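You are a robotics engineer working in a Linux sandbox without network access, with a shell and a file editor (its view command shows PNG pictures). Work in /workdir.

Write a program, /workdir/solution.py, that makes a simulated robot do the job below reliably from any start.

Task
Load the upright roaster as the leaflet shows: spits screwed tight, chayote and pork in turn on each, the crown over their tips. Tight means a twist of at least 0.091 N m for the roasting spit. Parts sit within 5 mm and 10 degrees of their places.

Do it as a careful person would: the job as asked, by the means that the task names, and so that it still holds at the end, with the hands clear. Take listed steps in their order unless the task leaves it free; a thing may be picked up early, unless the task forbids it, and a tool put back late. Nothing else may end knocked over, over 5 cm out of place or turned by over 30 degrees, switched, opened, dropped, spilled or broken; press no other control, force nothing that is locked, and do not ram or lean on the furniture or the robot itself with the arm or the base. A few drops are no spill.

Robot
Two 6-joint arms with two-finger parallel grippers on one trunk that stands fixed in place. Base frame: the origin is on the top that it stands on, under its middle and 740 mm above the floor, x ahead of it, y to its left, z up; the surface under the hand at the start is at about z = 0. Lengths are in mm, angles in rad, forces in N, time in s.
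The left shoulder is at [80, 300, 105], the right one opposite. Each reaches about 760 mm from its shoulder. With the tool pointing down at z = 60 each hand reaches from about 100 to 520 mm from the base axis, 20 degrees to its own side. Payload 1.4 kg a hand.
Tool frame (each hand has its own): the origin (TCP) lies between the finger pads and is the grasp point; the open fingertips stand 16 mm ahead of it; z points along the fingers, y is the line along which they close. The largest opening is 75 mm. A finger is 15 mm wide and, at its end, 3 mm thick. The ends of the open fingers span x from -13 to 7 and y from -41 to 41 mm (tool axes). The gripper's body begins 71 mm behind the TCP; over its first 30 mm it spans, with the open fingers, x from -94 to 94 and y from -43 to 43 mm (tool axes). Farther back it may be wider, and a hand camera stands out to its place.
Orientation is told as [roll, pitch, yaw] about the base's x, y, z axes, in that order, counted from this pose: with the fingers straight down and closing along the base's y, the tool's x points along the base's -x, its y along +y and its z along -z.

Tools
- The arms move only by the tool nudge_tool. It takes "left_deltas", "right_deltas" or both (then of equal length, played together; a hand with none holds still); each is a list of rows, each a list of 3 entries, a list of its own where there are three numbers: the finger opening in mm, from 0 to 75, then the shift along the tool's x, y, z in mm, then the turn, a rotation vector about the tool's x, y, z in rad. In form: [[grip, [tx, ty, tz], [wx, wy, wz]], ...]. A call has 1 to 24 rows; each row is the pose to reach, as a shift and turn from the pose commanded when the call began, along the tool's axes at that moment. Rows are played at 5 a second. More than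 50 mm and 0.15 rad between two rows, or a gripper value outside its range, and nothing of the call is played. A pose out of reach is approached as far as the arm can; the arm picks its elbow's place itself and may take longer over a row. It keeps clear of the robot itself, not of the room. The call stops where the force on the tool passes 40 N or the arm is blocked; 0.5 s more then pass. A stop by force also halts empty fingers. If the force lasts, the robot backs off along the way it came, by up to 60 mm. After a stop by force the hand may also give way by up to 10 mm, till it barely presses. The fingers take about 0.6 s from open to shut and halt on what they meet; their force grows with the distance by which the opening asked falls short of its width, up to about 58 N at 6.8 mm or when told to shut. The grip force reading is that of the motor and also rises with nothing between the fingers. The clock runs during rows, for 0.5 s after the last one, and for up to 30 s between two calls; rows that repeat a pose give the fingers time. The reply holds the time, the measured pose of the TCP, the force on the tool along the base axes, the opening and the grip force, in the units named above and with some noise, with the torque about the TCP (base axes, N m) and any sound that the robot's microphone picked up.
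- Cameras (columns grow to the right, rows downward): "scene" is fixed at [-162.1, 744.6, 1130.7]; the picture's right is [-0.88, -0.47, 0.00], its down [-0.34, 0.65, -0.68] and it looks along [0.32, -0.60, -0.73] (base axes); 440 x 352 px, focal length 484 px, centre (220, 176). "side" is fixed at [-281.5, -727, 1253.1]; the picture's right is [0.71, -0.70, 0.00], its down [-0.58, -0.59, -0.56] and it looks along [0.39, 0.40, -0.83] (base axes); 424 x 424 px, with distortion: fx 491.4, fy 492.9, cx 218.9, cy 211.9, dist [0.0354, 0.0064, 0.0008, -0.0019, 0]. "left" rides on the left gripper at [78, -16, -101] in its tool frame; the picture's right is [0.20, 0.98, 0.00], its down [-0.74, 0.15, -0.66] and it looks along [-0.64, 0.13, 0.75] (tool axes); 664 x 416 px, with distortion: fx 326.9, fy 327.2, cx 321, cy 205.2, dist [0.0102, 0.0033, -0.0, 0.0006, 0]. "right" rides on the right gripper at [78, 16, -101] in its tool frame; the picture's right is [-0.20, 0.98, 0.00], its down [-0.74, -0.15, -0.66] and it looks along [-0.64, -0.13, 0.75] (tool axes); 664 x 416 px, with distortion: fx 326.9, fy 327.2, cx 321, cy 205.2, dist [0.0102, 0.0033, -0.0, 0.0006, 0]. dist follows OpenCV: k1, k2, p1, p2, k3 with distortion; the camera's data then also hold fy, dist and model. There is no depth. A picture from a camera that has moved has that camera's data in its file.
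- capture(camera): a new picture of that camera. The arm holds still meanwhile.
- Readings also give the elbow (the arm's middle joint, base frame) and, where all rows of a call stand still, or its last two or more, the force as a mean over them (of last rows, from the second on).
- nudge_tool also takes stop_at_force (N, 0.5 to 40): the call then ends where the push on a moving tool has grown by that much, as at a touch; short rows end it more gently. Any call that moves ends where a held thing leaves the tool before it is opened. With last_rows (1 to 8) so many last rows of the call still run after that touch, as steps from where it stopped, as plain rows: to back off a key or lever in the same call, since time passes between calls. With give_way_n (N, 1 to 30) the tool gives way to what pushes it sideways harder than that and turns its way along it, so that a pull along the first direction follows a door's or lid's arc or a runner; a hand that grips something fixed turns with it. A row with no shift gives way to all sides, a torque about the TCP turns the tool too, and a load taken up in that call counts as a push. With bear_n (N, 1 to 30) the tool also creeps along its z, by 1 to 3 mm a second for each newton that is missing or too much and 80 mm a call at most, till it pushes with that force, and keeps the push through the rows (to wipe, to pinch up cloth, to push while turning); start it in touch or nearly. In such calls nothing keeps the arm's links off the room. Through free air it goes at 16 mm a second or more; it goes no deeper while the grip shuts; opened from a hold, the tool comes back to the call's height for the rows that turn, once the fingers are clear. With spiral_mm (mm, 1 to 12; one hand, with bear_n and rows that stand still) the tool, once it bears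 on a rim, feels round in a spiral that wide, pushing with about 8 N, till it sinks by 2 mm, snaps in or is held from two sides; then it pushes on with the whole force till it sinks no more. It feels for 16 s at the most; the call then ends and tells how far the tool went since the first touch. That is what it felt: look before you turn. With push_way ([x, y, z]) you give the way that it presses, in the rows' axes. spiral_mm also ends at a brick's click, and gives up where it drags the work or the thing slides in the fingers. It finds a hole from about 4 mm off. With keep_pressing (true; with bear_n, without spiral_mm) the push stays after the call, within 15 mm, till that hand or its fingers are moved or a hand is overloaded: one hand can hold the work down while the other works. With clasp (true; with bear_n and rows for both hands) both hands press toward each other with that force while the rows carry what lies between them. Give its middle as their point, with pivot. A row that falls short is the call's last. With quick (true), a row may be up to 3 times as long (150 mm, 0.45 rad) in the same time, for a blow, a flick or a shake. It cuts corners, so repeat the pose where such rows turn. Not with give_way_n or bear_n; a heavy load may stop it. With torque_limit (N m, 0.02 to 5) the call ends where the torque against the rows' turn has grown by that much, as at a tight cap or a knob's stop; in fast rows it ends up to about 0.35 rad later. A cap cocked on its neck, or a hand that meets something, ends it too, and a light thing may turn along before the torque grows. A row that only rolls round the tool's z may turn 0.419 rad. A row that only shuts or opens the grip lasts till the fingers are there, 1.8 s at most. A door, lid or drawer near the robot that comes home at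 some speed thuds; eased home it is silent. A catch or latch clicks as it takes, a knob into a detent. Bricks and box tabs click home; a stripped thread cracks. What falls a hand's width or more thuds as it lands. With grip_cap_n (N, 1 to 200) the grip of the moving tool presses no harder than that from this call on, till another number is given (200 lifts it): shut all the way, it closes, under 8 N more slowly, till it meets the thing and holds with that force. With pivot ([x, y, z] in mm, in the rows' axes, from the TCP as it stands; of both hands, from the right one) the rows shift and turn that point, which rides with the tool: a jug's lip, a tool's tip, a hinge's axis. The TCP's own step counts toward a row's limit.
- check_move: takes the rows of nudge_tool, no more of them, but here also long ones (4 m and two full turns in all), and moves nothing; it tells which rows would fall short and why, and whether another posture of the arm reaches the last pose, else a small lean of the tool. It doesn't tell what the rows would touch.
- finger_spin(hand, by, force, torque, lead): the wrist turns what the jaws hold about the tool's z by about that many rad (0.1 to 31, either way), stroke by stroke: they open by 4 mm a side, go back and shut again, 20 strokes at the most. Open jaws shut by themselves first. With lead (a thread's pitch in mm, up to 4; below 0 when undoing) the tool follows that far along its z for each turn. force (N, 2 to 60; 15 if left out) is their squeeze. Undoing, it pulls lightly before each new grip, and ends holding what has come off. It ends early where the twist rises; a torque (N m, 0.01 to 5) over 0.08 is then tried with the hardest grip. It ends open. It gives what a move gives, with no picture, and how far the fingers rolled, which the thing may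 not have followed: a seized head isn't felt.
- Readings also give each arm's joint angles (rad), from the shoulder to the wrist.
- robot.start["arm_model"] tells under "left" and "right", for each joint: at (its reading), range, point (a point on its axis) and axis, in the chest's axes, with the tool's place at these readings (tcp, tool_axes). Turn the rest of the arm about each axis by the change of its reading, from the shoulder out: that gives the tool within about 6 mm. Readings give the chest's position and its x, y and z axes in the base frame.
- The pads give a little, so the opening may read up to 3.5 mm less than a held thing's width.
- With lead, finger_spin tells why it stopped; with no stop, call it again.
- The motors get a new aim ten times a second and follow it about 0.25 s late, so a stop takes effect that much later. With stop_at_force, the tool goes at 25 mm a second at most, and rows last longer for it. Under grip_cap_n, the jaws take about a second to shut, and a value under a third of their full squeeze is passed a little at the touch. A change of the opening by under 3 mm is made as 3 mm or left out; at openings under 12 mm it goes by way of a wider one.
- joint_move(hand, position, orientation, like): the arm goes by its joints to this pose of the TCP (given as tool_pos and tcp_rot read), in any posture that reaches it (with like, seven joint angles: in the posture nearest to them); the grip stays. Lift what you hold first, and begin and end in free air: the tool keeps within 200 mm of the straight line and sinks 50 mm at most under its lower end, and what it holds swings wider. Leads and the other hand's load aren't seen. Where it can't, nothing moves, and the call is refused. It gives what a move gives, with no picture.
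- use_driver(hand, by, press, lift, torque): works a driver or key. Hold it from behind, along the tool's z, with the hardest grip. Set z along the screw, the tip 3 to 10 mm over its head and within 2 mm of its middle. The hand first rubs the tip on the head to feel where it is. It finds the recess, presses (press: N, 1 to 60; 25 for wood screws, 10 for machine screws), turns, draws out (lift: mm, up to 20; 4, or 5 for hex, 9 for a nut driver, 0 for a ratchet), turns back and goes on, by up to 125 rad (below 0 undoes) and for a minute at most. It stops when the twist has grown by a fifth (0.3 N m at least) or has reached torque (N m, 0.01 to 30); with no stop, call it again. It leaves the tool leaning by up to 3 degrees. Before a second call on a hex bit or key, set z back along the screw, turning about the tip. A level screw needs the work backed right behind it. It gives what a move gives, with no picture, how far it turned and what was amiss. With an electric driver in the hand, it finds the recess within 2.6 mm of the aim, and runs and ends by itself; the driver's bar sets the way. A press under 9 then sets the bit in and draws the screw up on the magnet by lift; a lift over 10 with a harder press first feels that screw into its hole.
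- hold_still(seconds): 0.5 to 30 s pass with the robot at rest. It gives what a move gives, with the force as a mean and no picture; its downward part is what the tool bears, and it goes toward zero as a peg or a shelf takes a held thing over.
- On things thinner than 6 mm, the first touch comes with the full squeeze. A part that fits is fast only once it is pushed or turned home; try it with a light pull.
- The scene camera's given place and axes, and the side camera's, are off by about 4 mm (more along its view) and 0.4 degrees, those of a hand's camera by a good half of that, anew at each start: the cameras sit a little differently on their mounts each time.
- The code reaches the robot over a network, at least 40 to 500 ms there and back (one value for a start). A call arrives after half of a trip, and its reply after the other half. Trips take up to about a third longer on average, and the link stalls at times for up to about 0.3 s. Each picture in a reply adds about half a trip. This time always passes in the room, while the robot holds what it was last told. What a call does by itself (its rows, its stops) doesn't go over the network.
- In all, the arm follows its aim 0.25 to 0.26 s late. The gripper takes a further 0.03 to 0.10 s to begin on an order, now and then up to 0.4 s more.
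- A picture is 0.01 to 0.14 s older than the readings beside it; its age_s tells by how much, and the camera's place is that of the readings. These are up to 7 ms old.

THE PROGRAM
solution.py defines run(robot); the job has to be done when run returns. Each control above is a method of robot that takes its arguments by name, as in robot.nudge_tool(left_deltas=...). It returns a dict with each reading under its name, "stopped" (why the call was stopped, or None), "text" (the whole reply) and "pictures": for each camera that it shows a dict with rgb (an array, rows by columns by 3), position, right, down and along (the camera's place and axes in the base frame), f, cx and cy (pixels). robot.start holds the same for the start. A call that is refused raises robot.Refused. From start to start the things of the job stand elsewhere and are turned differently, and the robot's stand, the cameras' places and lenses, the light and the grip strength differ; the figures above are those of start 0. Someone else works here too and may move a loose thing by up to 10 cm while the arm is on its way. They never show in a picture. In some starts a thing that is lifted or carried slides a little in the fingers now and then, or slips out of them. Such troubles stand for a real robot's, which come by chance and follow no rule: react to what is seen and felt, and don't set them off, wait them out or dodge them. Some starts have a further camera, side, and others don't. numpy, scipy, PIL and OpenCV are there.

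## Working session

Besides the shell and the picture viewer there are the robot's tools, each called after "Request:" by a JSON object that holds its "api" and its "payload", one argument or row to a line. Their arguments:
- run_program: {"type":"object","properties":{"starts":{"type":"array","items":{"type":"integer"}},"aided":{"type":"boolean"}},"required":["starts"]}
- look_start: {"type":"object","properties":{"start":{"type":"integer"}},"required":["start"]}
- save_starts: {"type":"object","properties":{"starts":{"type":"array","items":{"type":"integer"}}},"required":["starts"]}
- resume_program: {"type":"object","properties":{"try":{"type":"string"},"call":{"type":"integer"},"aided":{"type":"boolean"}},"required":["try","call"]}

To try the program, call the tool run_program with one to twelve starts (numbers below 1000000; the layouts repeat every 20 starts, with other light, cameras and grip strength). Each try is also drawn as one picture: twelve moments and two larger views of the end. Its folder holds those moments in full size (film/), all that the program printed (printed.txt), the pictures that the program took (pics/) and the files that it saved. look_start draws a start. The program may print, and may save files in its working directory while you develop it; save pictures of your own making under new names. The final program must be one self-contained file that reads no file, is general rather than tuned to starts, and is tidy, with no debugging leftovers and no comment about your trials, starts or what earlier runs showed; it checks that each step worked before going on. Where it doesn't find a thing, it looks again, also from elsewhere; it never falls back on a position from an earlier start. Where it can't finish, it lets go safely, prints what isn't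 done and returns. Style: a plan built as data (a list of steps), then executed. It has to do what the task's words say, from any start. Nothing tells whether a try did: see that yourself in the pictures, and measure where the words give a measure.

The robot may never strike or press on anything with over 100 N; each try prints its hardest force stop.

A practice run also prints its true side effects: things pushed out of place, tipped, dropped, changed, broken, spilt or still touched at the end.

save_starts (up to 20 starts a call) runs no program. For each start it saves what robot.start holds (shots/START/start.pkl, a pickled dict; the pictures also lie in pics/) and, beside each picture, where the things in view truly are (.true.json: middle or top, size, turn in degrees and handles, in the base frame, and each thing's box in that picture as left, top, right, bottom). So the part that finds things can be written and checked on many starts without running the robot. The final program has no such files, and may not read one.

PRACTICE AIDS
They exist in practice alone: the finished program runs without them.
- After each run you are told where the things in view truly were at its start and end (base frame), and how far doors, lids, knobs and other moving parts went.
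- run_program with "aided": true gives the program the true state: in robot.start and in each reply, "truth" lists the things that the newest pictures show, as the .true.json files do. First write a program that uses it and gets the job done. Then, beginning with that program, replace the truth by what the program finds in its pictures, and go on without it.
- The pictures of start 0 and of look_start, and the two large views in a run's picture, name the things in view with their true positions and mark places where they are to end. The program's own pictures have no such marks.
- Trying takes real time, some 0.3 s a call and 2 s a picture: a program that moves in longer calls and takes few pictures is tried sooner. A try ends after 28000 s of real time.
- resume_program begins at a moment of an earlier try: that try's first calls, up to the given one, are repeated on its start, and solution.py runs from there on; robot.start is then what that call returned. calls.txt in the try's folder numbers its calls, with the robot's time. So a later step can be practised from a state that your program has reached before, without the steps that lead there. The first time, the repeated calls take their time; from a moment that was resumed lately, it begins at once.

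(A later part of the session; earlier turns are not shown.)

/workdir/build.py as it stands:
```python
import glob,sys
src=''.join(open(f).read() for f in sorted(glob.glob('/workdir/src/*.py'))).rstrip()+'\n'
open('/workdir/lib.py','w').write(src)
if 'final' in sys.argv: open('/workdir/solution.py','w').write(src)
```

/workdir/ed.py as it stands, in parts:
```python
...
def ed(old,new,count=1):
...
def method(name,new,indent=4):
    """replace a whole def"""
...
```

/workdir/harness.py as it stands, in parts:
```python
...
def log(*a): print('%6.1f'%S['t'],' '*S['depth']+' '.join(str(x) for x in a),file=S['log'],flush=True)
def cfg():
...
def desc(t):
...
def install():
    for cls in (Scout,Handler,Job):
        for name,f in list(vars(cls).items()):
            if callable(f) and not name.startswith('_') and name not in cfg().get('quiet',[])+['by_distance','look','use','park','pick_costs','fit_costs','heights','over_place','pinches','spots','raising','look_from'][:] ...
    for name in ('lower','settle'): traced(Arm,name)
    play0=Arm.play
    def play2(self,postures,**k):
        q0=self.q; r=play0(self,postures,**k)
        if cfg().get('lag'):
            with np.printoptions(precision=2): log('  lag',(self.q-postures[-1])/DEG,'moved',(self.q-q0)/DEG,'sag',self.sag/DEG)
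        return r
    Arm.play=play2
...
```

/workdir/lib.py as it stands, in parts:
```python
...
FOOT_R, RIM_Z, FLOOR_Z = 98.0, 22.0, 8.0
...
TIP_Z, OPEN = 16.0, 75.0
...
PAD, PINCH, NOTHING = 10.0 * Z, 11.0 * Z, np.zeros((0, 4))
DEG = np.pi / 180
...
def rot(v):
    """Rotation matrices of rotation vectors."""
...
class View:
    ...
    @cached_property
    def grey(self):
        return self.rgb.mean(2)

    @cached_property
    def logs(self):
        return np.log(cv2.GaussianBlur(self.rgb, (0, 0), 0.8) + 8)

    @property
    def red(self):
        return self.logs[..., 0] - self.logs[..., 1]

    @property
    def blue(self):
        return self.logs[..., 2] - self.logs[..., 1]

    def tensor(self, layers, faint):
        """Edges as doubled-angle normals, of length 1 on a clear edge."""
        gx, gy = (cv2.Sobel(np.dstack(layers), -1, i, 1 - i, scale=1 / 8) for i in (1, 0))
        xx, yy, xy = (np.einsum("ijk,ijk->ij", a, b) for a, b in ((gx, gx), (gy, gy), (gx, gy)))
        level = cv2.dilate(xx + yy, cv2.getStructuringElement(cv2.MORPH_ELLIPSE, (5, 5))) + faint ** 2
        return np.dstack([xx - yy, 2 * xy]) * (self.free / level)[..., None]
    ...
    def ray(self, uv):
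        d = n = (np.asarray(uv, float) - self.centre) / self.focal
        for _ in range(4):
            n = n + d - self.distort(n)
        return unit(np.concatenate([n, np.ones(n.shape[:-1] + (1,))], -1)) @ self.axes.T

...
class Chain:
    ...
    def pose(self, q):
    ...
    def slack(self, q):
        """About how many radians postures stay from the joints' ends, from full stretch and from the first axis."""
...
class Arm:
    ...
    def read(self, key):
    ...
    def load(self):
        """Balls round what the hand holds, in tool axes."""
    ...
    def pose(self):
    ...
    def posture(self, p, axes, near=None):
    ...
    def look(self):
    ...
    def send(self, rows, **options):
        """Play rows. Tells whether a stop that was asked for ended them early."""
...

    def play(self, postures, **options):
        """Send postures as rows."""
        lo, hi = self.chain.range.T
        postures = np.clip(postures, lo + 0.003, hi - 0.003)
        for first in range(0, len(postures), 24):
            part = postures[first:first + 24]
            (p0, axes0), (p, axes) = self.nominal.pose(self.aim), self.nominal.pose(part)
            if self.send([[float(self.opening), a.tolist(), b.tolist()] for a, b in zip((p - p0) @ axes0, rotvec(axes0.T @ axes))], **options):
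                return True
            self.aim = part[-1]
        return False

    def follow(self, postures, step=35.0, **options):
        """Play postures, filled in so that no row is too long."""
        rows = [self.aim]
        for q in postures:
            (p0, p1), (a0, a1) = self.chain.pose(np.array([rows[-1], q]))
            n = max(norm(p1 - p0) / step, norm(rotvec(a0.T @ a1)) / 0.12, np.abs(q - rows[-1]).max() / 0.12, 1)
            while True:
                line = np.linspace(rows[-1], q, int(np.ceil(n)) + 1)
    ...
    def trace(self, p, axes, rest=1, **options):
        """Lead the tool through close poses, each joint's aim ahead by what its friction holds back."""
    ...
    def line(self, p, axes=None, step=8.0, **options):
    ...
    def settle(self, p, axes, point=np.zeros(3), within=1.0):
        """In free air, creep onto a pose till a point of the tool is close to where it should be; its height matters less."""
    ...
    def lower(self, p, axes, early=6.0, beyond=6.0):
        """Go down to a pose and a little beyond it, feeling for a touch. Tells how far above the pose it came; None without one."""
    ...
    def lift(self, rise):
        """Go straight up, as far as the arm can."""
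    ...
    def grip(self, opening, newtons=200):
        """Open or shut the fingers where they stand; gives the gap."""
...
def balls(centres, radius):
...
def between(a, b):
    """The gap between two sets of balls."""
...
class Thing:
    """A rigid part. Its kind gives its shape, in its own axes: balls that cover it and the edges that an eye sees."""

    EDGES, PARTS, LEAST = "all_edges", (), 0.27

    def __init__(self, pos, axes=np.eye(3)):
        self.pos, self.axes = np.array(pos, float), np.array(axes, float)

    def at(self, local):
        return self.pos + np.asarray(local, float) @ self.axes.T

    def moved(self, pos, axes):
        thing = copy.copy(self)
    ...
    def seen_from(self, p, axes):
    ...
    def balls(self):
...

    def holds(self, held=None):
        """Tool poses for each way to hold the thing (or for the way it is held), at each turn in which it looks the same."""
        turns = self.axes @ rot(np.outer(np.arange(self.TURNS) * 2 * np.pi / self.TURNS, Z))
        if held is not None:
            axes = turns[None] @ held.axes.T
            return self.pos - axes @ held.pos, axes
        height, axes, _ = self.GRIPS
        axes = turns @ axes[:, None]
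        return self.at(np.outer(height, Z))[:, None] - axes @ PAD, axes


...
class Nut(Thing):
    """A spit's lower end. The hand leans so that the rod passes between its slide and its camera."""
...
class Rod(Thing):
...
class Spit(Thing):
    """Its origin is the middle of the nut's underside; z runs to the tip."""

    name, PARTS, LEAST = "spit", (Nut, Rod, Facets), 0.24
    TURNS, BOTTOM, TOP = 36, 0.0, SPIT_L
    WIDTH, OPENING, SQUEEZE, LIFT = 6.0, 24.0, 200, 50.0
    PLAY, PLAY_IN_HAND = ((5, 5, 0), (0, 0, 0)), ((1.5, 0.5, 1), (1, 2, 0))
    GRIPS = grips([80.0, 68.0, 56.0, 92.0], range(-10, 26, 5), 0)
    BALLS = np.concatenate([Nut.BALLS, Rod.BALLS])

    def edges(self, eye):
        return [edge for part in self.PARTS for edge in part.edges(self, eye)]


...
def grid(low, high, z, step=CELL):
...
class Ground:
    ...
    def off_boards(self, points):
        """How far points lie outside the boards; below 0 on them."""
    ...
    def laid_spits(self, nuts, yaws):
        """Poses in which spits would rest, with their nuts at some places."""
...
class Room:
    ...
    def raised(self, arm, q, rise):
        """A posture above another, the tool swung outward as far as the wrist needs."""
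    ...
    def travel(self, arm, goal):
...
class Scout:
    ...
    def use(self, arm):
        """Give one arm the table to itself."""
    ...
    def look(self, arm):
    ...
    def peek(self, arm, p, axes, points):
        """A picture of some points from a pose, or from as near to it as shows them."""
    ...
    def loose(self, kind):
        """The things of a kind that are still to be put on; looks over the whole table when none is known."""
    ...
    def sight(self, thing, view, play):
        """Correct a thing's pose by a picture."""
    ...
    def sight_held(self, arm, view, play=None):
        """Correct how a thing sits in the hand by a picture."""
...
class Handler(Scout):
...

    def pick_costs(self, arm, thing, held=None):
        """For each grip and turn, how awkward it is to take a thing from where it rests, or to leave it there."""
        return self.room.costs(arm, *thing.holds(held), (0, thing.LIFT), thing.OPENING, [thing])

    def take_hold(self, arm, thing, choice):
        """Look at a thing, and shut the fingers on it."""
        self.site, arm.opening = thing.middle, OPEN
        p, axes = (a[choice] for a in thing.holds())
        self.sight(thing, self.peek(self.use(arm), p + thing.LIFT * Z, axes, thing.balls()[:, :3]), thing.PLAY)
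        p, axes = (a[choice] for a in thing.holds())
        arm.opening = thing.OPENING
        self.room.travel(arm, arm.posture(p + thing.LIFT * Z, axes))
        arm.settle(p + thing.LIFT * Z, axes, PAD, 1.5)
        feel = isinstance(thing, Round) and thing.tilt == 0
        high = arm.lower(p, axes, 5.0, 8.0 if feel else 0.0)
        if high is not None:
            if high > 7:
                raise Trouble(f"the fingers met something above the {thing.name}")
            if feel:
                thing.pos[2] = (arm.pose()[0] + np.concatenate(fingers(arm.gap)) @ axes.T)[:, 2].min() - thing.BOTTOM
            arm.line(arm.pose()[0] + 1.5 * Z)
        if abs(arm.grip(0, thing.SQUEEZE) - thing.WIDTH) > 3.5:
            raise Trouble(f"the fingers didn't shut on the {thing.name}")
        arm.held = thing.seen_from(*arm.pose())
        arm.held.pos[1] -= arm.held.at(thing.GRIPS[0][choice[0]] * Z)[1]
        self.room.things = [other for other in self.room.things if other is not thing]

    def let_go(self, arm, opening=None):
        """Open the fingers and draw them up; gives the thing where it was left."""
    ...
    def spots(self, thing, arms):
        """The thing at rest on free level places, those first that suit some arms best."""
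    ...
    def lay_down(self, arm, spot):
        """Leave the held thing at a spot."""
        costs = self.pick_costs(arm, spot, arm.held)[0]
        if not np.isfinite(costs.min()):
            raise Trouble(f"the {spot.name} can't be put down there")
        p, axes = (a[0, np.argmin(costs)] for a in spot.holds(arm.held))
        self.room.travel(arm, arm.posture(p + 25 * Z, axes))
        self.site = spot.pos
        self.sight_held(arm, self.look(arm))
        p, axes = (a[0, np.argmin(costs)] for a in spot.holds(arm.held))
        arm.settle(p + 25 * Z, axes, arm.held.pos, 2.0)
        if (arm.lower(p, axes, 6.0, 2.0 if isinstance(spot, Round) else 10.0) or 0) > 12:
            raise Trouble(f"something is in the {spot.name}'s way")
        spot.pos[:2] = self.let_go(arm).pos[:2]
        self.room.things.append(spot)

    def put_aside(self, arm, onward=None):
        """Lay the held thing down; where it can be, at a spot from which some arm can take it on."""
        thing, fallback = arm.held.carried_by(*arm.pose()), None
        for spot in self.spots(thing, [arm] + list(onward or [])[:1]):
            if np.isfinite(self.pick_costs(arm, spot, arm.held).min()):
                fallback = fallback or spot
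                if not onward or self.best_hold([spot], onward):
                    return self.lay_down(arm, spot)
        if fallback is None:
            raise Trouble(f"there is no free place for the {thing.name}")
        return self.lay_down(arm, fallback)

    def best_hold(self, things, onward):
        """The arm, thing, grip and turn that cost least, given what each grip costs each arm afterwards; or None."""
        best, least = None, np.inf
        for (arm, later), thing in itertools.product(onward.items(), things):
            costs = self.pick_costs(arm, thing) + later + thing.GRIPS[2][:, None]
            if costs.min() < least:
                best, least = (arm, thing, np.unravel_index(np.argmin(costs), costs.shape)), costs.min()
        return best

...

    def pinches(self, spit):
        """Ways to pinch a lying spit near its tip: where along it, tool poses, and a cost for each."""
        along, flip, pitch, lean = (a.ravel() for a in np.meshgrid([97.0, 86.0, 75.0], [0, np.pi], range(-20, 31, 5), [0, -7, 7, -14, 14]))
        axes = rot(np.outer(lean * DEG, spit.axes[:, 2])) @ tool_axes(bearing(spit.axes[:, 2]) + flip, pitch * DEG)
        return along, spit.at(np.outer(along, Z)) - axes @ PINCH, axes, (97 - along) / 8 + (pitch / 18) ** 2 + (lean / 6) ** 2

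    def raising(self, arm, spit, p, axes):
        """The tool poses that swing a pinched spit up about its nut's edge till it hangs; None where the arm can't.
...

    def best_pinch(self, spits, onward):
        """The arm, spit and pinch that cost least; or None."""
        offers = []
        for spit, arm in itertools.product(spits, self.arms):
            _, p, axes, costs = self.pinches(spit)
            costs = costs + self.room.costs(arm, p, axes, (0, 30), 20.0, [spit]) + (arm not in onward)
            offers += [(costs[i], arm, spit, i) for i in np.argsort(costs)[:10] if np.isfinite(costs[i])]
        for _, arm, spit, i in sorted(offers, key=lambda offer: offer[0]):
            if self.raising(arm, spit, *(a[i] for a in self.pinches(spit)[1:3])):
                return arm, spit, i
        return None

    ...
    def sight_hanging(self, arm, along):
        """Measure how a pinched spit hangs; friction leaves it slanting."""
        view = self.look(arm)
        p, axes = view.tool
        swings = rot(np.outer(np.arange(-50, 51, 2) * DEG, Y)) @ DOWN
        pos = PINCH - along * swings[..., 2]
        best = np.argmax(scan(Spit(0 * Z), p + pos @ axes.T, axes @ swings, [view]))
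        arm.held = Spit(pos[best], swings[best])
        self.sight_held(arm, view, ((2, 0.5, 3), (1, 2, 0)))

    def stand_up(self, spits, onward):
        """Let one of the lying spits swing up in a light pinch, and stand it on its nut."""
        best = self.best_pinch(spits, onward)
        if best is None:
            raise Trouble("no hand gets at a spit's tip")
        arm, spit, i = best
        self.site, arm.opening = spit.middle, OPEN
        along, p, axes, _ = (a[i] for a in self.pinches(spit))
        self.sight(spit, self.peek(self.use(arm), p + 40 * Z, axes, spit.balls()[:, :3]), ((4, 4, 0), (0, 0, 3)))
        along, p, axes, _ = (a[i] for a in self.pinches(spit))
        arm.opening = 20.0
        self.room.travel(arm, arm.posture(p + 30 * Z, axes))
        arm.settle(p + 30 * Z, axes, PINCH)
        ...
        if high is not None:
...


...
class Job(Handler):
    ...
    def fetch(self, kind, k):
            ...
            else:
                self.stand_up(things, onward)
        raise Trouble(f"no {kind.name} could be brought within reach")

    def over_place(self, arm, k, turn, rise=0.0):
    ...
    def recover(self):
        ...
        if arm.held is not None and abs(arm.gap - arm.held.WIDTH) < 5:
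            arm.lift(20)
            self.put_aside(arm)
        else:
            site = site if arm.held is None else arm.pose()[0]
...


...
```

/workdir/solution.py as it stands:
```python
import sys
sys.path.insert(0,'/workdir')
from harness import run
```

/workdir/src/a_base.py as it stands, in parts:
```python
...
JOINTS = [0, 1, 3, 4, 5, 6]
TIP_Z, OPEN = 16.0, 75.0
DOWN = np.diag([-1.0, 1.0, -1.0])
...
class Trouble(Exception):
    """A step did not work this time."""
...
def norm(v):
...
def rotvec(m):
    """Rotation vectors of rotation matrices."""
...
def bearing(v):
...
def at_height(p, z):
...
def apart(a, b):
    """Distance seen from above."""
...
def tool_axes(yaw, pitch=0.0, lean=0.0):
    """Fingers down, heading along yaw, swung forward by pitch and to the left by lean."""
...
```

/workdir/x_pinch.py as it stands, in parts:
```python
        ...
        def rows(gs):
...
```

View /workdir/runs/035_start23/film.png

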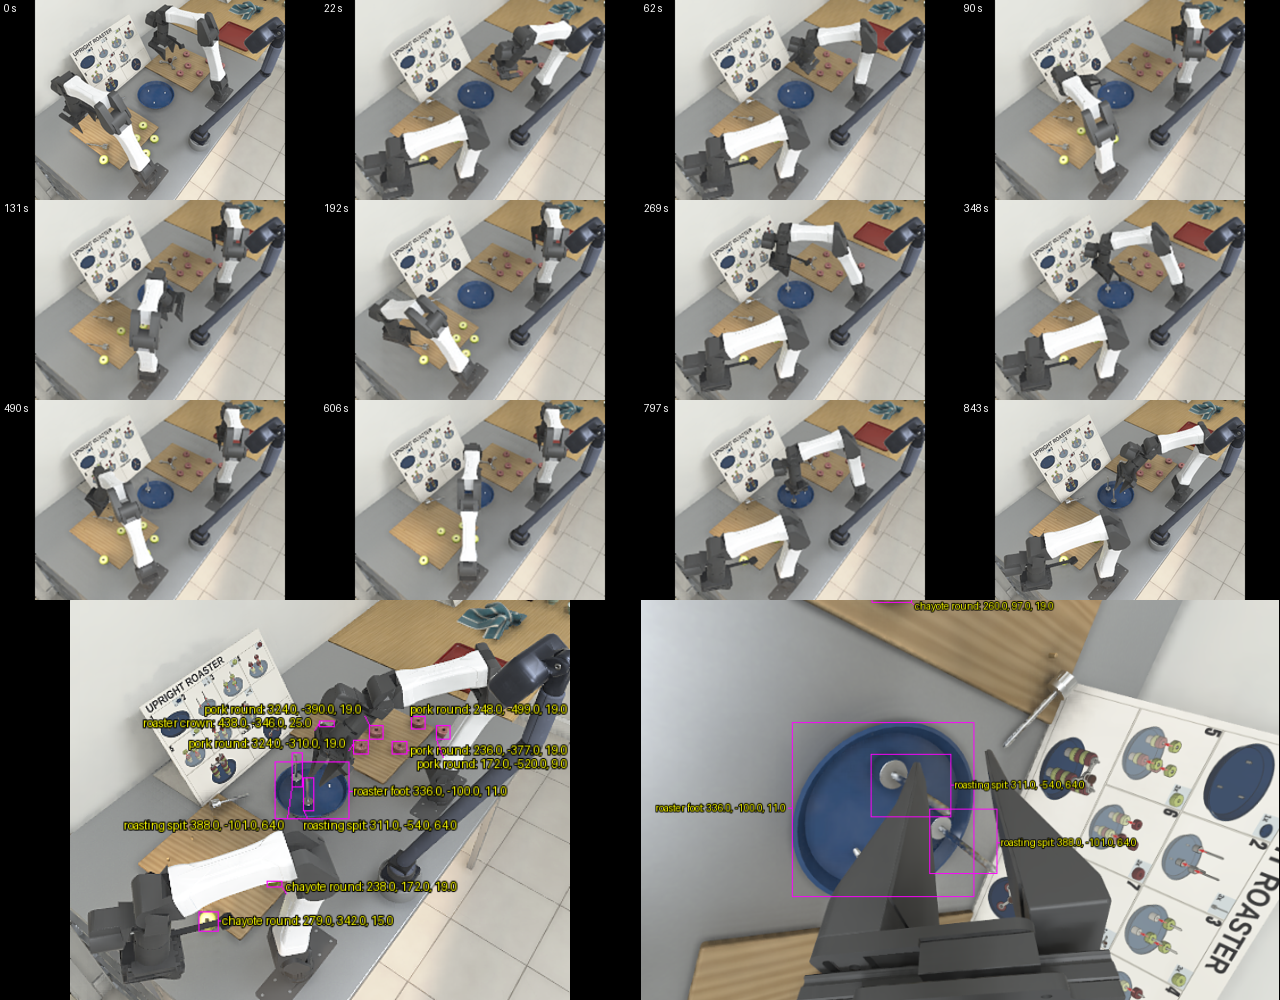

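```bash
cd /workdir && cat > e5.py <<'E'
from ed import *
ed('''    BALLS = np.concatenate([Nut.BALLS, Rod.BALLS])

    def edges(self, eye):
        return [edge for part in self.PARTS for edge in part.edges(self, eye)]
''','''    PINCHES = np.array(list(itertools.product([97, 86, 75, 60, 45], [0, 180], range(-20, 31, 5), range(-21, 22, 7))), float).T
    BALLS = np.concatenate([Nut.BALLS, Rod.BALLS])

    def edges(self, eye):
        return [edge for part in self.PARTS for edge in part.edges(self, eye)]

    def pinches(self, chosen=slice(None)):
        """Tool poses that have the rod, as it lies, between the fingertips."""
        along, flip, pitch, lean = self.PINCHES[:, chosen, None]
        axes = rot(lean * DEG * self.axes[:, 2]) @ tool_axes(bearing(self.axes[:, 2]) + flip[..., 0] * DEG, pitch[..., 0] * DEG)
        return self.at(along * Z) - axes @ PINCH, axes
''')
ed('''    def pinches(self, spit):
        """Ways to pinch a lying spit near its tip: where along it, tool poses, and a cost for each."""
        along, flip, pitch, lean = (a.ravel() for a in np.meshgrid([97.0, 86.0, 75.0], [0, np.pi], range(-20, 31, 5), [0, -7, 7, -14, 14]))
        axes = rot(np.outer(lean * DEG, spit.axes[:, 2])) @ tool_axes(bearing(spit.axes[:, 2]) + flip, pitch * DEG)
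        return along, spit.at(np.outer(along, Z)) - axes @ PINCH, axes, (97 - along) / 8 + (pitch / 18) ** 2 + (lean / 6) ** 2
''','''    def pinch_offers(self, spits, costs):
        """Arms, lying spits and pinches that can be made, the cheapest first."""
        offers, _, pitch, lean = [], *Spit.PINCHES[1:]
        chosen = np.nonzero(np.isfinite(costs))[0]
        costs = (costs + (pitch / 18) ** 2 + (lean / 6) ** 2)[chosen]
        for spit, arm in itertools.product(spits, self.arms):
            total = costs + self.room.costs(arm, *spit.pinches(chosen), (0, 30), PINCH_OPENING, [spit]) + spit.doubt
            offers += [(total[i], arm, spit, chosen[i]) for i in np.argsort(total)[:10] if np.isfinite(total[i])]
        return [offer[1:] for offer in sorted(offers, key=lambda offer: offer[0])]

    def reach_rod(self, arm, spit, pinch):
        """Look at a lying spit, and bring the fingertips down beside its rod."""
        self.site, arm.opening = spit.middle, OPEN
        p, axes = spit.pinches(pinch)
        self.sight(spit, self.peek(self.use(arm), p + 40 * Z, axes, spit.balls()[:, :3]), ((4, 4, 0), (0, 0, 3)))
        p, axes = spit.pinches(pinch)
        arm.opening = PINCH_OPENING
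        self.room.travel(arm, arm.posture(p + 30 * Z, axes))
        arm.settle(p + 30 * Z, axes, PINCH)
        high = arm.lower(p, axes, 8.0, 5.0)
        if high is not None:
            if high > 10:
                raise Trouble("the fingers met something above the spit")
            arm.line(arm.pose()[0] + 0.5 * Z)
''')
method('best_pinch','''
    def best_pinch(self, spits):
        """The arm, spit and pinch near its tip from which it is best raised; or None."""
        along, _, _, lean = Spit.PINCHES
        for arm, spit, pinch in self.pinch_offers(spits, np.where((along > 70) & (np.abs(lean) < 15), (97 - along) / 8, np.inf)):
            if self.raising(arm, spit, *spit.pinches(pinch)):
                return arm, spit, pinch
        return None

    def beds(self, spit, arm):
        """A spit lying at free level places, those first that suit an arm best."""
        ground = self.room.ground
        nuts = grid([190, ground.foot.pos[1] - 450], [420, ground.foot.pos[1] + 450], 0, 25).reshape(-1, 3)
        pos, axes = ground.laid_spits(np.repeat(nuts, 12, 0), np.tile(np.arange(12) * 30 * DEG, len(nuts)))
        points = pos[:, None] + np.arange(-10, 131, 20)[:, None] * axes[:, None, :, 2]
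        effort = ((apart(points[:, [1, 5]], arm.chain.base) - 300) ** 2).sum(1)
        effort[(np.abs(np.sign(ground.off_boards(points)).sum(1)) < 8) | (apart(points, ground.foot.pos).min(1) < FOOT_R + 30)] = np.inf
        clutter = self.room.clutter([spit])
        beds = (spit.moved(pos[i], axes[i]) for i in np.argsort(effort) if np.isfinite(effort[i]) and between(balls(points[i], 26), clutter) > 0)
        return itertools.islice(beds, 60)

    def shift_spit(self, spits):
        """Carry one of the lying spits, in a firm grip, to where it can be raised."""
        for arm, spit, pinch in self.pinch_offers(spits, np.abs(Spit.PINCHES[0] - 60) / 20)[::3]:
            held = spit.seen_from(*spit.pinches(pinch))
            for bed in self.beds(spit, arm):
                if np.isfinite(self.pick_costs(arm, bed, held).min()) and self.best_pinch([bed]):
                    self.reach_rod(arm, spit, pinch)
                    self.grasp(arm, spit)
                    arm.lift(30)
                    return self.lay_down(arm, bed)
        raise Trouble("no hand gets at a spit")
''')
method('stand_up','''
    def stand_up(self, arm, spit, pinch, onward):
        """Let a lying spit swing up in a light pinch, and stand it on its nut."""
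        self.reach_rod(arm, spit, pinch)
        self.pinch(arm)
        way = self.raising(arm, spit, *arm.pose())
        if way is None:
            raise Trouble("the spit can't be raised from there")
        self.room.things.remove(spit)
        arm.trace(*way)
        self.sight_hanging(arm, Spit.PINCHES[0, pinch])
        self.put_aside(arm, onward)
''')
ed('''        if abs(arm.grip(0, thing.SQUEEZE) - thing.WIDTH) > 3.5:
            raise Trouble(f"the fingers didn't shut on the {thing.name}")
        arm.held = thing.seen_from(*arm.pose())
        arm.held.pos[1] -= arm.held.at(thing.GRIPS[0][choice[0]] * Z)[1]
        self.room.things = [other for other in self.room.things if other is not thing]
''','''        self.grasp(arm, thing)

    def grasp(self, arm, thing):
        """Shut the fingers on a thing; that brings its axis midway between the pads."""
        if abs(arm.grip(0, thing.SQUEEZE) - thing.WIDTH) > 3.5:
            raise Trouble(f"the fingers didn't shut on the {thing.name}")
        held = arm.held = thing.seen_from(*arm.pose())
        held.pos[1] -= held.at((PAD - held.pos) @ held.axes[:, 2] * Z)[1]
        self.room.things = [other for other in self.room.things if other is not thing]
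''')
ed('''            else:
                self.stand_up(things, onward)
''','''            elif pinch := self.best_pinch(things):
                self.stand_up(*pinch, onward)
            else:
                self.shift_spit(things)
''')
ed("        for _ in range(4):\n            things = self.loose(kind)","        for _ in range(5):\n            things = self.loose(kind)")
ed("TIP_Z, OPEN = 16.0, 75.0","TIP_Z, OPEN, PINCH_OPENING = 16.0, 75.0, 20.0")
ed('''    EDGES, PARTS, LEAST = "all_edges", (), 0.27
''','''    EDGES, PARTS, LEAST, share = "all_edges", (), 0.27, 1.0
''')
ed('''    def holds(self, held=None):''','''    @property
    def doubt(self):
        """A cost for going after a thing that the pictures barely bore out."""
        return 60 * max(self.LEAST + 0.09 - self.share, 0)

    def holds(self, held=None):''')
ed("+ later + thing.GRIPS[2][:, None]","+ later + thing.GRIPS[2][:, None] + thing.doubt")
ed('''    def pick_costs(self, arm, thing, held=None):
        """For each grip and turn, how awkward it is to take a thing from where it rests, or to leave it there."""
        return self.room.costs(arm, *thing.holds(held), (0, thing.LIFT), thing.OPENING, [thing])''','''    def pick_costs(self, arm, thing, held=None):
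        """For each grip and turn, how awkward it is to take a thing from where it rests, or to leave it there."""
        return self.room.costs(arm, *thing.holds(held), (0, thing.LIFT if held is None else 25), thing.OPENING, [thing])''')
E
python3 e5.py; python3 build.py; sed -i "s/'pinches','spots'/'pinch_offers','beds','spots'/" harness.py; cat > t43.py <<'E'
import pickle,json,glob,time
from harness import *
i,job,truth=pickle.load(open('runs/035_start23/ck_0338.pkl','rb'))
sp=[t for t in job.room.things if isinstance(t,Spit)]
t=time.time(); print(job.best_pinch(sp),time.time()-t)
job.reach_rod=lambda *a:print('reach',desc(a),Spit.PINCHES[:,a[2]]); job.grasp=lambda *a:None; job.lay_down=lambda a,b:print(desc(b))
for a in job.arms: a.lift=lambda r:None
job.shift_spit(sp); print(time.time()-t)
E
python3 t43.py; echo '{"tries":2,"resume":["035_start23",338],"last":10,"stock":1}' > cfg.json
```

```text
None 2.124505043029785
reach [left,spit@[502.5 109.2  27.4] tilt104 yaw-109,570] [ 60. 180.   0.   0.]
spit@[199.5  34.6  15.2] tilt96 yaw-150
2.6752753257751465
```

Request:
{"api": "resume_program", "payload": {
  "try": "runs/035_start23",
  "call": 338,
  "aided": true
}}

```text
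start 23: the program ran to its end; ended at 938 s after 61 calls; force stops 0; side effects: roaster spit is still touched; picture: runs/041_start23/film.png
truly, at the start (base frame, mm): roaster foot middle [335.0, -100.0, 11.0], turned -91.0 degrees; chayote round middle [281.0, 340.0, 15.0], turned 161.0 degrees; pork round middle [236.0, -377.0, 19.0], turned 75.0 degrees; chayote round middle [174.0, 118.0, 9.0], turned 90.0 degrees; pork round middle [324.0, -310.0, 19.0], turned -90.0 degrees; chayote round middle [239.0, 171.0, 19.0], turned -77.0 degrees; pork round middle [248.0, -499.0, 19.0], turned 140.0 degrees; chayote round middle [260.0, 96.0, 19.0], turned 17.0 degrees; pork round middle [324.0, -390.0, 19.0], turned -90.0 degrees; chayote round middle [156.0, 202.0, 9.0], turned -59.0 degrees; pork round middle [172.0, -520.0, 9.0], turned 13.0 degrees; chayote round middle [322.0, 184.0, 19.0], turned 8.0 degrees; pork round middle [388.0, -469.0, 19.0], turned 28.0 degrees; roaster crown middle [438.0, -346.0, 25.0], turned -59.0 degrees; roasting spit middle [446.0, 181.0, 20.0], turned 83.0 degrees; roasting spit middle [357.0, 309.0, 20.0], turned 93.0 degrees
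truly, at the end (base frame, mm): roaster foot middle [336.0, -100.0, 11.0], turned -92.0 degrees; chayote round middle [279.0, 342.0, 15.0], turned 159.0 degrees; pork round middle [236.0, -377.0, 19.0], turned 75.0 degrees; chayote round middle [174.0, 118.0, 9.0], turned 90.0 degrees; pork round middle [324.0, -310.0, 19.0], turned -90.0 degrees; chayote round middle [238.0, 172.0, 19.0], turned -76.0 degrees; pork round middle [248.0, -499.0, 19.0], turned 140.0 degrees; chayote round middle [260.0, 97.0, 19.0], turned 17.0 degrees; pork round middle [324.0, -390.0, 19.0], turned -90.0 degrees; chayote round middle [156.0, 202.0, 9.0], turned -59.0 degrees; pork round middle [172.0, -520.0, 9.0], turned 13.0 degrees; pork round middle [388.0, -469.0, 19.0], turned 28.0 degrees; roaster crown middle [438.0, -346.0, 25.0], turned -59.0 degrees; roasting spit middle [311.0, -54.0, 64.0], turned -14.0 degrees; roasting spit middle [388.0, -101.0, 64.0], turned 114.0 degrees; roasting spit middle [190.0, 488.0, 131.0], turned -141.0 degrees
set spit 3 on its stud: the spit doesn't sit in the hand as it should
set spit 3 on its stud: no spit is to be seen
FAILED at 5 set spit 3 on its stud
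end t=937 cpu=19
```

```bash
cd /workdir && W=150 ./lg.sh 041_start23 5 | head -90
```

```text
 0.0 === step 5 set spit 3 on its stud call 338
 0.0 > set_spit 2
 0.0 > fetch Spit 2
 0.0 > shift_spit [spit@[502.5 109.2 27.4] tilt104 yaw-109]
 0.0 < best_pinch [left,spit@[199.5 34.6 15.2] tilt96 yaw-150,233]
 0.0 > reach_rod left spit@[502.5 109.2 27.4] tilt104 yaw-109 570
 838.1 fit 342_001_spit spit@[502.1 116.6 27.4] tilt104 yaw-109 moved [-0.4 7.4 0.] turn [0. 0. 0.3] share 0.51 
 840.9 < settle [0.3 -0.5 -2.5]
 845.3 < lower 6.74
 846.4 > grasp left spit@[502.1 116.6 27.4] tilt104 yaw-109
 850.2 > lay_down left spit@[199.5 34.6 15.2] tilt96 yaw-150
 854.2 fit 352_002_spit spit@[199.6 35.2 42.1] tilt96 yaw-150 moved [0.3 -0.2 0.9] turn [0. 0. -0.1] share 0.00 
 854.2 < lay_down TROUBLE the spit doesn't sit in the hand as it should
 854.2 < shift_spit TROUBLE the spit doesn't sit in the hand as it should
 854.2 < fetch TROUBLE the spit doesn't sit in the hand as it should
 854.2 < set_spit TROUBLE the spit doesn't sit in the hand as it should
 854.2 > recover
 856.1 > put_aside left
 856.1 < put_aside TROUBLE there is no free place for the spit
 856.1 < recover TROUBLE there is no free place for the spit
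 856.1 > set_spit 2
 856.1 > fetch Spit 2
 856.1 > survey left
 884.7 < survey [view355,view357,view359]
 884.7 > survey right
 937.3 < survey [view375,view377,view379]
 937.3 > restock [view355,view357,view359] [339.7 -95.9 0.] 620
 937.3 stock chayo@[281.8 349.9 14.5] tilt15 yaw0 share 0.67 vs truth [2.8 7.9 -0.5] tilt21 yaw159
 937.3 stock chayo@[156.8 209.6 8.5] tilt0 yaw0 share 0.62 vs truth [0.8 7.6 -0.5] tilt0 yaw-59
 937.3 stock pork @[323.7 -386.4 18.5] tilt0 yaw0 share 0.61 vs truth [-0.3 3.6 -0.5] tilt0 yaw-90
 937.3 stock pork @[247.5 -499.5 18.5] tilt0 yaw-0 share 0.59 vs truth [-0.5 -0.5 -0.5] tilt0 yaw140
 937.3 stock pork @[171.5 -520.9 8.5] tilt0 yaw0 share 0.59 vs truth [-0.5 -0.9 -0.5] tilt0 yaw13
 937.3 stock chayo@[176.1 123.5 8.5] tilt0 yaw0 share 0.58 vs truth [2.1 5.5 -0.5] tilt0 yaw90
 937.3 stock chayo@[261.3 102.3 18.5] tilt0 yaw-0 share 0.57 vs truth [1.3 5.3 -0.5] tilt0 yaw17
 937.3 stock pork @[324.3 -307.8 18.5] tilt0 yaw0 share 0.57 vs truth [0.3 2.2 -0.5] tilt0 yaw-90
 937.3 stock pork @[387.7 -469.7 18.5] tilt0 yaw0 share 0.54 vs truth [-0.3 -0.7 -0.5] tilt0 yaw28
 937.3 stock chayo@[323.9 191.9 18.5] tilt0 yaw-0 share 0.51 
 937.3 stock crown@[426.6 -349.7 10.] tilt0 yaw31 share 0.50 vs truth [-11.4 -3.7 0.] tilt0 yaw-59
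 937.3 stock chayo@[240.8 178. 18.5] tilt0 yaw-0 share 0.49 vs truth [2.8 6. -0.5] tilt0 yaw-76
 937.3 stock pork @[236.5 -377.1 18.5] tilt0 yaw0 share 0.47 vs truth [0.5 -0.1 -0.5] tilt0 yaw75
 937.3 < restock None
 937.3 < fetch TROUBLE no spit is to be seen
 937.3 < set_spit TROUBLE no spit is to be seen
 937.3 > recover
```

```bash
cd /workdir && cat > e6.py <<'E'
from ed import *
ed('''        self.site = spot.pos
        self.sight_held(arm, self.look(arm))
''','''        self.site = spot.pos
        with contextlib.suppress(Trouble):
            self.sight_held(arm, self.look(arm))
''')
ed('''        for spot in self.spots(thing, [arm] + list(onward or [])[:1]):
''','''        lying = isinstance(thing, Spit) and thing.tilt > 60 * DEG
        for spot in self.beds(thing, arm) if lying else self.spots(thing, [arm] + list(onward or [])[:1]):
''')
ed('''            arm.lift(20)
            self.put_aside(arm)
        else:''','''            self.unload(arm)
        else:''')
ed('''    def best_hold(self, things, onward):''','''    def unload(self, arm):
        """Free a hand: lay its load aside or, failing that, set it down where it is."""
        try:
            arm.lift(20)
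            self.put_aside(arm)
        except Trouble:
            if arm.held is not None:
                arm.line(at_height(arm.pose()[0], TIP_Z), step=4.0, stop_at_force=4)
                self.room.things.append(self.let_go(arm))

    def best_hold(self, things, onward):''')
E
python3 e6.py; python3 build.py
```

```text
(no output)
```

Request:
{"api": "resume_program", "payload": {
  "try": "runs/035_start23",
  "call": 338,
  "aided": true
}}

```text
start 23: the program ran to its end; ended at 1404 s after 285 calls; force stops 0; side effects: none; picture: runs/042_start23/film.png
truly, at the start (base frame, mm): roaster foot middle [335.0, -100.0, 11.0], turned -91.0 degrees; chayote round middle [281.0, 340.0, 15.0], turned 161.0 degrees; pork round middle [236.0, -377.0, 19.0], turned 75.0 degrees; chayote round middle [174.0, 118.0, 9.0], turned 90.0 degrees; pork round middle [324.0, -310.0, 19.0], turned -90.0 degrees; chayote round middle [239.0, 171.0, 19.0], turned -77.0 degrees; pork round middle [248.0, -499.0, 19.0], turned 140.0 degrees; chayote round middle [260.0, 96.0, 19.0], turned 17.0 degrees; pork round middle [324.0, -390.0, 19.0], turned -90.0 degrees; chayote round middle [156.0, 202.0, 9.0], turned -59.0 degrees; pork round middle [172.0, -520.0, 9.0], turned 13.0 degrees; chayote round middle [322.0, 184.0, 19.0], turned 8.0 degrees; pork round middle [388.0, -469.0, 19.0], turned 28.0 degrees; roaster crown middle [438.0, -346.0, 25.0], turned -59.0 degrees; roasting spit middle [446.0, 181.0, 20.0], turned 83.0 degrees; roasting spit middle [357.0, 309.0, 20.0], turned 93.0 degrees
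truly, at the end (base frame, mm): roaster foot middle [337.0, -101.0, 11.0], turned -91.0 degrees; chayote round middle [311.0, -55.0, 39.0], turned 26.0 degrees; pork round middle [236.0, -377.0, 19.0], turned 75.0 degrees; chayote round middle [310.0, -145.0, 39.0], turned 105.0 degrees; pork round middle [324.0, -310.0, 19.0], turned -90.0 degrees; chayote round middle [238.0, 172.0, 19.0], turned -76.0 degrees; pork round middle [248.0, -499.0, 19.0], turned 140.0 degrees; chayote round middle [388.0, -102.0, 39.0], turned -14.0 degrees; pork round middle [324.0, -390.0, 19.0], turned -90.0 degrees; chayote round middle [156.0, 202.0, 9.0], turned -59.0 degrees; pork round middle [172.0, -520.0, 9.0], turned 13.0 degrees; pork round middle [388.0, -102.0, 56.0], turned 101.0 degrees; roaster crown middle [438.0, -346.0, 25.0], turned -59.0 degrees; roasting spit middle [311.0, -55.0, 64.0], turned -13.0 degrees; roasting spit middle [389.0, -102.0, 64.0], turned 115.0 degrees; roasting spit middle [310.0, -145.0, 64.0], turned -47.0 degrees
set spit 3 on its stud: the spit doesn't sit in the hand as it should
end t=1404 cpu=28
```

```bash
cd /workdir && W=140 ./lg.sh 042_start23 5 | grep -v "stock\|> grasp\|withdraw" | sed -n 8,100p
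```

```text
 842.7 < settle [0.5 0.3 -2.4]
 846.9 < lower 3.86
 851.8 > lay_down left spit@[199.5 34.6 15.2] tilt96 yaw-150
 855.8 fit 354_002_spit spit@[200.4 35. 41.8] tilt96 yaw-149 moved [-0.4 -0.3 0.1] turn [-0.2 0.4 -0.1] share 0.00 
 855.8 < settle [1.2 0.7 1.6]
 861.2 < lower -1.75
 864.8 < let_go spit@[199.8 34.1 13.4] tilt96 yaw-150
 864.8 < best_pinch [left,spit@[199.8 34.1 15.2] tilt96 yaw-150,233]
 864.8 > stand_up left spit@[199.8 34.1 15.2] tilt96 yaw-150 233 {left,right}
 864.8 > reach_rod left spit@[199.8 34.1 15.2] tilt96 yaw-150 233
 866.9 fit 361_003_spit spit@[203.9 24.2 15.2] tilt96 yaw-152 moved [4.1 -9.8 0.] turn [0. -0. -2.3] share 0.46 
 869.8 < settle [-0.9 0.2 1.2]
 874.5 < lower 4.44
 875.6 > pinch left
 899.2 fit 383_004_spit spit@[172.5 8.5 23.1] tilt2 yaw28 moved [-0.6 -0.5 -1.4] turn [-0.3 0.4 0.] share 0.18 
 899.2 < sight_hanging TROUBLE the spit doesn't sit in the hand as it should
 899.2 < stand_up TROUBLE the spit doesn't sit in the hand as it should
 899.2 < fetch TROUBLE the spit doesn't sit in the hand as it should
 899.2 < set_spit TROUBLE the spit doesn't sit in the hand as it should
 899.2 > recover
 899.2 > unload left
 907.0 < let_go spit@[173.3 5.5 8.8] tilt2 yaw28
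 907.0 > look_round [163.5 13.1 0.]
 916.3 > set_spit 2
 916.3 > fetch Spit 2
 916.3 > survey left
 950.7 < survey [view396,view398,view400]
 950.7 > survey right
 997.7 < survey [view415,view417,view419]
 997.7 < best_hold [right,spit@[183.2 10.4 0.] tilt0 yaw0,[4,7]]
 997.7 > take_hold right spit@[183.2 10.4 0.] tilt0 yaw0 [4,7]
1018.0 fit 443_005_spit spit@[183.5 9.1 0.] tilt0 yaw0 moved [0.3 -1.3 0.] turn [0. 0. 0.] share 0.42 
1027.6 < settle [-3.4 0.3 1.7]
1036.1 < fetch right
1036.1 > line_up right 2 32 20.00 [[1.50,0.50,3],[1,2,0]]
1038.5 fit 456_006_spit spit@[307.1 -134. 68.2] tilt0 yaw-40 moved [-1.4 -1.6 2.7] turn [-0.6 -0.1 -0.] share 0.55 vs truth [0.1 1.7 3.2] ti
1038.5 fit 456_007_roast roast@[338.1 -97.5 0.] tilt0 yaw-2 moved [-1.6 -1.6 0.] turn [0. 0. -0.3] share 0.64 vs truth [2.1 2.5 0.] tilt0 ya
1048.1 < settle [-1.8 1.2 1.4]
1051.1 < lower 3.21
1052.2 > line_up right 2 32 18.00 [[1.50,0.50,0],[1,2,0]]
1053.8 fit 467_008_spit spit@[315.5 -140.3 60.1] tilt2 yaw-42 moved [2.1 1.1 -0.1] turn [1.1 -1.8 0.] share 0.53 vs truth [1.3 0.8 0.1] tilt
1053.8 fit 467_009_roast roast@[338.5 -98.6 0.] tilt0 yaw-3 moved [0.4 -1.1 0.] turn [0. 0. -0.8] share 0.59 vs truth [2.5 1.4 0.] tilt0 yaw
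1058.2 < settle [-0.4 0.1 -0.6]
1062.4 < lower 2.84
1062.4 > mount right 2
1065.8 < set_spit None
1065.8 === step 6 screw spit 3 tight call 473
1065.8 > screw_tight 2
1065.8 > wind spit@[310.5 -142.4 9.] tilt0 yaw-3 1300 6.70
1065.8 < best_hold [right,spit@[310.5 -142.4 9.] tilt0 yaw-3,[4,3]]
1065.8 > take_hold right spit@[310.5 -142.4 9.] tilt0 yaw-3 [4,3]
1067.6 fit 475_010_spit spit@[312.5 -142. 9.] tilt0 yaw-3 moved [2. 0.4 0.] turn [0. 0. 0.] share 0.47 vs truth [3.5 2. -2.] tilt0 yaw-49
1070.3 < settle [-0.2 -0.5 0.2]
1198.2 < wind False
1198.2 > wind nut@[310.5 -142.4 8.] tilt0 yaw-3 80 1.20
1198.2 < best_hold [right,nut@[310.5 -142.4 8.] tilt0 yaw-3,[0,35]]
1198.2 > take_hold right nut@[310.5 -142.4 8.] tilt0 yaw-3 [0,35]
1201.7 fit 519_011_nut nut@[307.9 -144.2 8.] tilt0 yaw-3 moved [-2.6 -1.8 0.] turn [0. 0. 0.] share 0.41 
1204.5 < settle [0.1 0. -0.1]
1228.0 < wind True
1228.0 === step 7 put a chayote round on spit 1 (layer 1) call 532
1228.0 > slip_on Chayote 0
1228.0 > fetch Chayote 0
1228.0 < best_hold [right,chayo@[262.2 102.1 18.5] tilt0 yaw0,[8,4]]
1228.0 > take_hold right chayo@[262.2 102.1 18.5] tilt0 yaw0 [8,4]
1233.5 fit 534_012_chayo chayo@[262.7 101.3 18.5] tilt0 yaw0 moved [0.5 -0.8 0.] turn [0. 0. 0.] share 0.65 vs truth [2.7 4.3 -0.5] tilt0 ya
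1236.5 < settle [0.1 1. 1.8]
1241.5 < lower 1.23
1247.0 < fetch right
1247.0 > line_up right 0 22 100.00
1250.1 fit 544_013_chayo chayo@[392.6 -101.6 149.5] tilt0 yaw-32 moved [-0.6 -0.5 -1.2] turn [-0.3 0.3 -0.] share 0.56 vs truth [1.6 1.4 0.5
1250.1 fit 544_014_roast roast@[339.1 -98.4 0.] tilt0 yaw-2 moved [0.6 0.2 0.] turn [0. 0. 0.8] share 0.63 vs truth [2.1 2.6 0.] tilt0 yaw-9
1252.2 < settle [0.5 -0.3 -1.5]
1255.1 fit 547_015_chayo chayo@[392.1 -99.4 112.9] tilt1 yaw-32 moved [0.5 0.3 -0.6] turn [0.4 -1.2 -0.] share 0.59 vs truth [2.1 1.6 -0.1] 
1259.1 > mount right 0
1263.5 === step 8 put a chayote round on spit 2 (layer 1) call 550
1263.5 > slip_on Chayote 1
1263.5 > fetch Chayote 1
1263.5 < best_hold [left,chayo@[282.4 348.9 18.1] tilt18 yaw0,[8,6]]
1263.5 > take_hold left chayo@[282.4 348.9 18.1] tilt18 yaw0 [8,6]
1271.2 fit 553_016_chayo chayo@[282.3 348.6 18.1] tilt18 yaw0 moved [-0.1 -0.3 0.] turn [0. 0. 0.] share 0.75 vs truth [3.3 6.6 3.1] tilt21 
1276.6 < settle [-0. -1. 2.1]
1285.0 < fetch left
1285.0 > line_up left 1 15 100.00
1290.1 fit 563_017_chayo chayo@[319.8 -57.7 160.3] tilt1 yaw-136 moved [1.2 -0.7 0.8] turn [1.6 0.8 -0.] share 0.56 vs truth [1.8 4.3 0.3] t
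1290.1 fit 563_018_roast roast@[338.6 -96.1 0.] tilt0 yaw-2 moved [-0.5 2.3 0.] turn [0. 0. 0.2] share 0.53 vs truth [1.6 4.9 0.] tilt0 yaw-
1299.8 < settle [3.6 -4. 9.8]
1304.4 > line_up left 1 15 100.00
1305.7 fit 574_019_chayo chayo@[314.7 -52. 156.] tilt1 yaw-137 moved [0.3 -0. -0.2] turn [0.4 -0.3 0.] share 0.54 vs truth [2.7 4. 0.] tilt1
1305.7 fit 574_020_roast roast@[338.2 -96.2 0.] tilt0 yaw-2 moved [-0.4 -0.1 0.] turn [0. 0. -0.2] share 0.58 vs truth [1.2 4.8 0.] tilt0 ya
1308.2 < settle [0.2 0.3 -1.1]
1311.2 fit 577_021_chayo chayo@[312.8 -50.1 112.3] tilt1 yaw-137 moved [-0.1 0.2 0.1] turn [-0.3 -0.6 0.] share 0.56 vs truth [1.8 3.9 1.3] 
1315.1 > mount left 1
```

```bash
cd /workdir && W=170 ./lg.sh 042_start23 5 -a | awk '$1>=895 && $1<=907 || $1>=1290.2 && $1<=1304.5 || $1>=1018 && $1<=1028' | grep '#'; python3 fits.py 042_start23 383 383 400 1
```

```text
 895.1 #381 l 2 p [126.2 -24.5 25.8] F [-1.2 0.5 0.5] Tz 0.00 gap 6.7 5.0 
 899.2 #382 l 17 p [173.3 1.5 124.1] F [0.2 -0.8 -2.1] Tz 0.02 gap 6.7 5.2 
 900.4 #384 l 4 p [173.4 1. 128.7] F [0.4 -0.6 -1.8] Tz 0.00 gap 6.7 5.3 STOP 1 (left hand): the held thing left the tool
 902.5 #385 l 24 {'s': 4} p [173.4 -0.9 108.4] F [0.2 0.6 -2.7] Tz -0.02 gap 6.7 5.0 STOP 7 (left hand): touch
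 903.4 #386 joint l p [173.7 -0.9 108.1] F [1. -0.5 -0.7] Tz -0.01 gap 6.7 4.8 
 904.7 #387 l 2 p [173.8 -0.9 108.1] F [0.2 -0.8 0.5] Tz -0.02 gap 23.7 0.1 
 907.0 #388 l 8 p [173.9 0.6 156.1] F [-1.3 1.1 -0.9] Tz 0.03 gap 23.7 0.1 
1018.0 #442 r 5 p [169.4 -0.9 146.3] F [-1. -1.9 -0.6] Tz -0.03 gap 74.9 0.0 
1019.6 #444 r 3 p [171.3 -1.5 146.5] F [-0.3 1.6 0.9] Tz -0.01 gap 24.2 0.0 
1021.3 #445 r 5 p [173.8 -0.2 145.9] F [-1. -2. 0.2] Tz -0.03 gap 24.2 0.0 
1022.8 #446 r 4 p [178. -1.6 145.1] F [-0.7 -2.1 0.] Tz 0.01 gap 24.2 0.1 
1024.1 #447 r 3 p [179.3 -2.7 144.] F [0.2 0.7 2.] Tz -0.02 gap 24.2 0.2 
1025.4 #448 r 3 p [180. -4. 141.8] F [-0.3 -0.8 -0.3] Tz 0.00 gap 24.2 0.1 
1026.5 #449 r 2 p [179.5 -4.1 141.7] F [-0.7 1.1 1.3] Tz -0.01 gap 24.2 0.1 
1027.6 #450 r 2 p [180. -3.4 140.1] F [-1.2 -2.2 -1.8] Tz -0.02 gap 24.2 0.0 
1292.8 #564 l 8 p [312.2 -56.1 148.] F [3.3 -5. 0.6] Tz 0.00 gap 37.4 7.6 
1294.1 #565 l 3 p [312.7 -56.9 148.5] F [2. -2. 1.8] Tz -0.01 gap 37.4 7.6 
1295.4 #566 l 3 p [311.7 -57.1 150.] F [2.7 -4.5 1.8] Tz -0.04 gap 37.4 7.4 
1296.8 #567 l 3 p [312.4 -58.8 154.6] F [-2.3 1.5 -1.2] Tz 0.02 gap 37.4 7.4 
1298.3 #568 l 4 p [311.9 -58.7 154.1] F [1.2 -0.1 1.3] Tz -0.05 gap 37.4 7.5 
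1299.8 #569 l 4 p [310.4 -57.5 151.4] F [-2.9 2.2 -1.6] Tz 0.01 gap 37.4 7.5 
1302.0 #570 l 15 {'s': 5} p [312. -58.6 149.] F [2.6 -3.9 2.2] Tz 0.00 gap 37.4 8.0 STOP 6 (left hand): touch
1302.9 #571 joint l p [311.6 -58.1 147.6] F [-0.9 0.6 -2.3] Tz 0.04 gap 37.4 7.9 
1304.4 #572 l 4 p [309.5 -59.9 174.7] F [-2.3 3.8 -3.5] Tz 0.02 gap 37.4 7.3 
1
```

View /workdir/v/a.png

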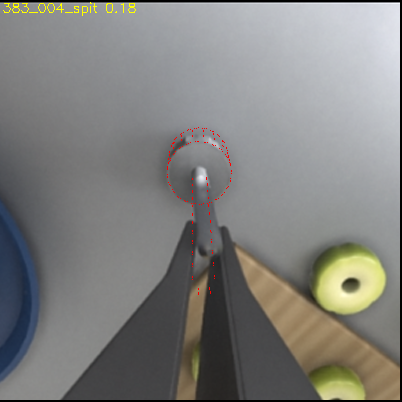

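```bash
cd /workdir && cat > e7.py <<'E'
from ed import *
method('play','''
    def play(self, postures, **options):
        """Send postures as rows. A light hold may be taken for lost while the fingers still feel it; then the rows go on."""
        lo, hi = self.chain.range.T
        postures, gap, alarms = np.clip(postures, lo + 0.003, hi - 0.003), self.gap, 0
        while len(postures):
            part = postures[:24]
            (p0, axes0), (p, axes) = self.nominal.pose(self.aim), self.nominal.pose(part)
            try:
                if self.send([[float(self.opening), a.tolist(), b.tolist()] for a, b in zip((p - p0) @ axes0, rotvec(axes0.T @ axes))], **options):
                    return True
                self.aim, postures = part[-1], postures[24:]
            except Slipped:
                alarms += 1
                if alarms > 6 or abs(self.gap - gap) > 2 or self.read("finger_force") < 1.5:
                    raise
                postures = postures[np.argmin(norm(part - self.aim)):]
        return False
''')
ed('''        self.sight_held(arm, view, ((2, 0.5, 3), (1, 2, 0)))
''','''        with contextlib.suppress(Trouble):
            self.sight_held(arm, view, ((2, 0.5, 3), (1, 2, 0)))
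''')
E
python3 e7.py; python3 build.py; python3 - <<'E'
s=open('/workdir/harness.py').read()
s=s.replace("""        if cfg().get('lag'):
""","""        e=self.nominal.pose(self.q)[0]-self.nominal.pose(self.aim)[0]
        if norm(e)>5: log('  OFF',self.name,e,'dq',(self.q-self.aim)/DEG,'q',self.q/DEG,'slack %.2f'%self.chain.slack(self.aim[None])[0])
        if cfg().get('lag'):
""")
open('/workdir/harness.py','w').write(s)
E
ls runs/042_start23/ck*; echo '{"tries":2,"resume":["042_start23",623],"stock":1}' > cfg.json; tail -2 runs/042_start23/calls.txt; wc -l runs/042_start23/calls.txt
```

```text
runs/042_start23/ck_0338.pkl
runs/042_start23/ck_0473.pkl
runs/042_start23/ck_0532.pkl
runs/042_start23/ck_0550.pkl
runs/042_start23/ck_0580.pkl
runs/042_start23/ck_0605.pkl
runs/042_start23/ck_0623.pkl
622 1401.2 s nudge_tool
623 1404.1 s nudge_tool
623 runs/042_start23/calls.txt
```

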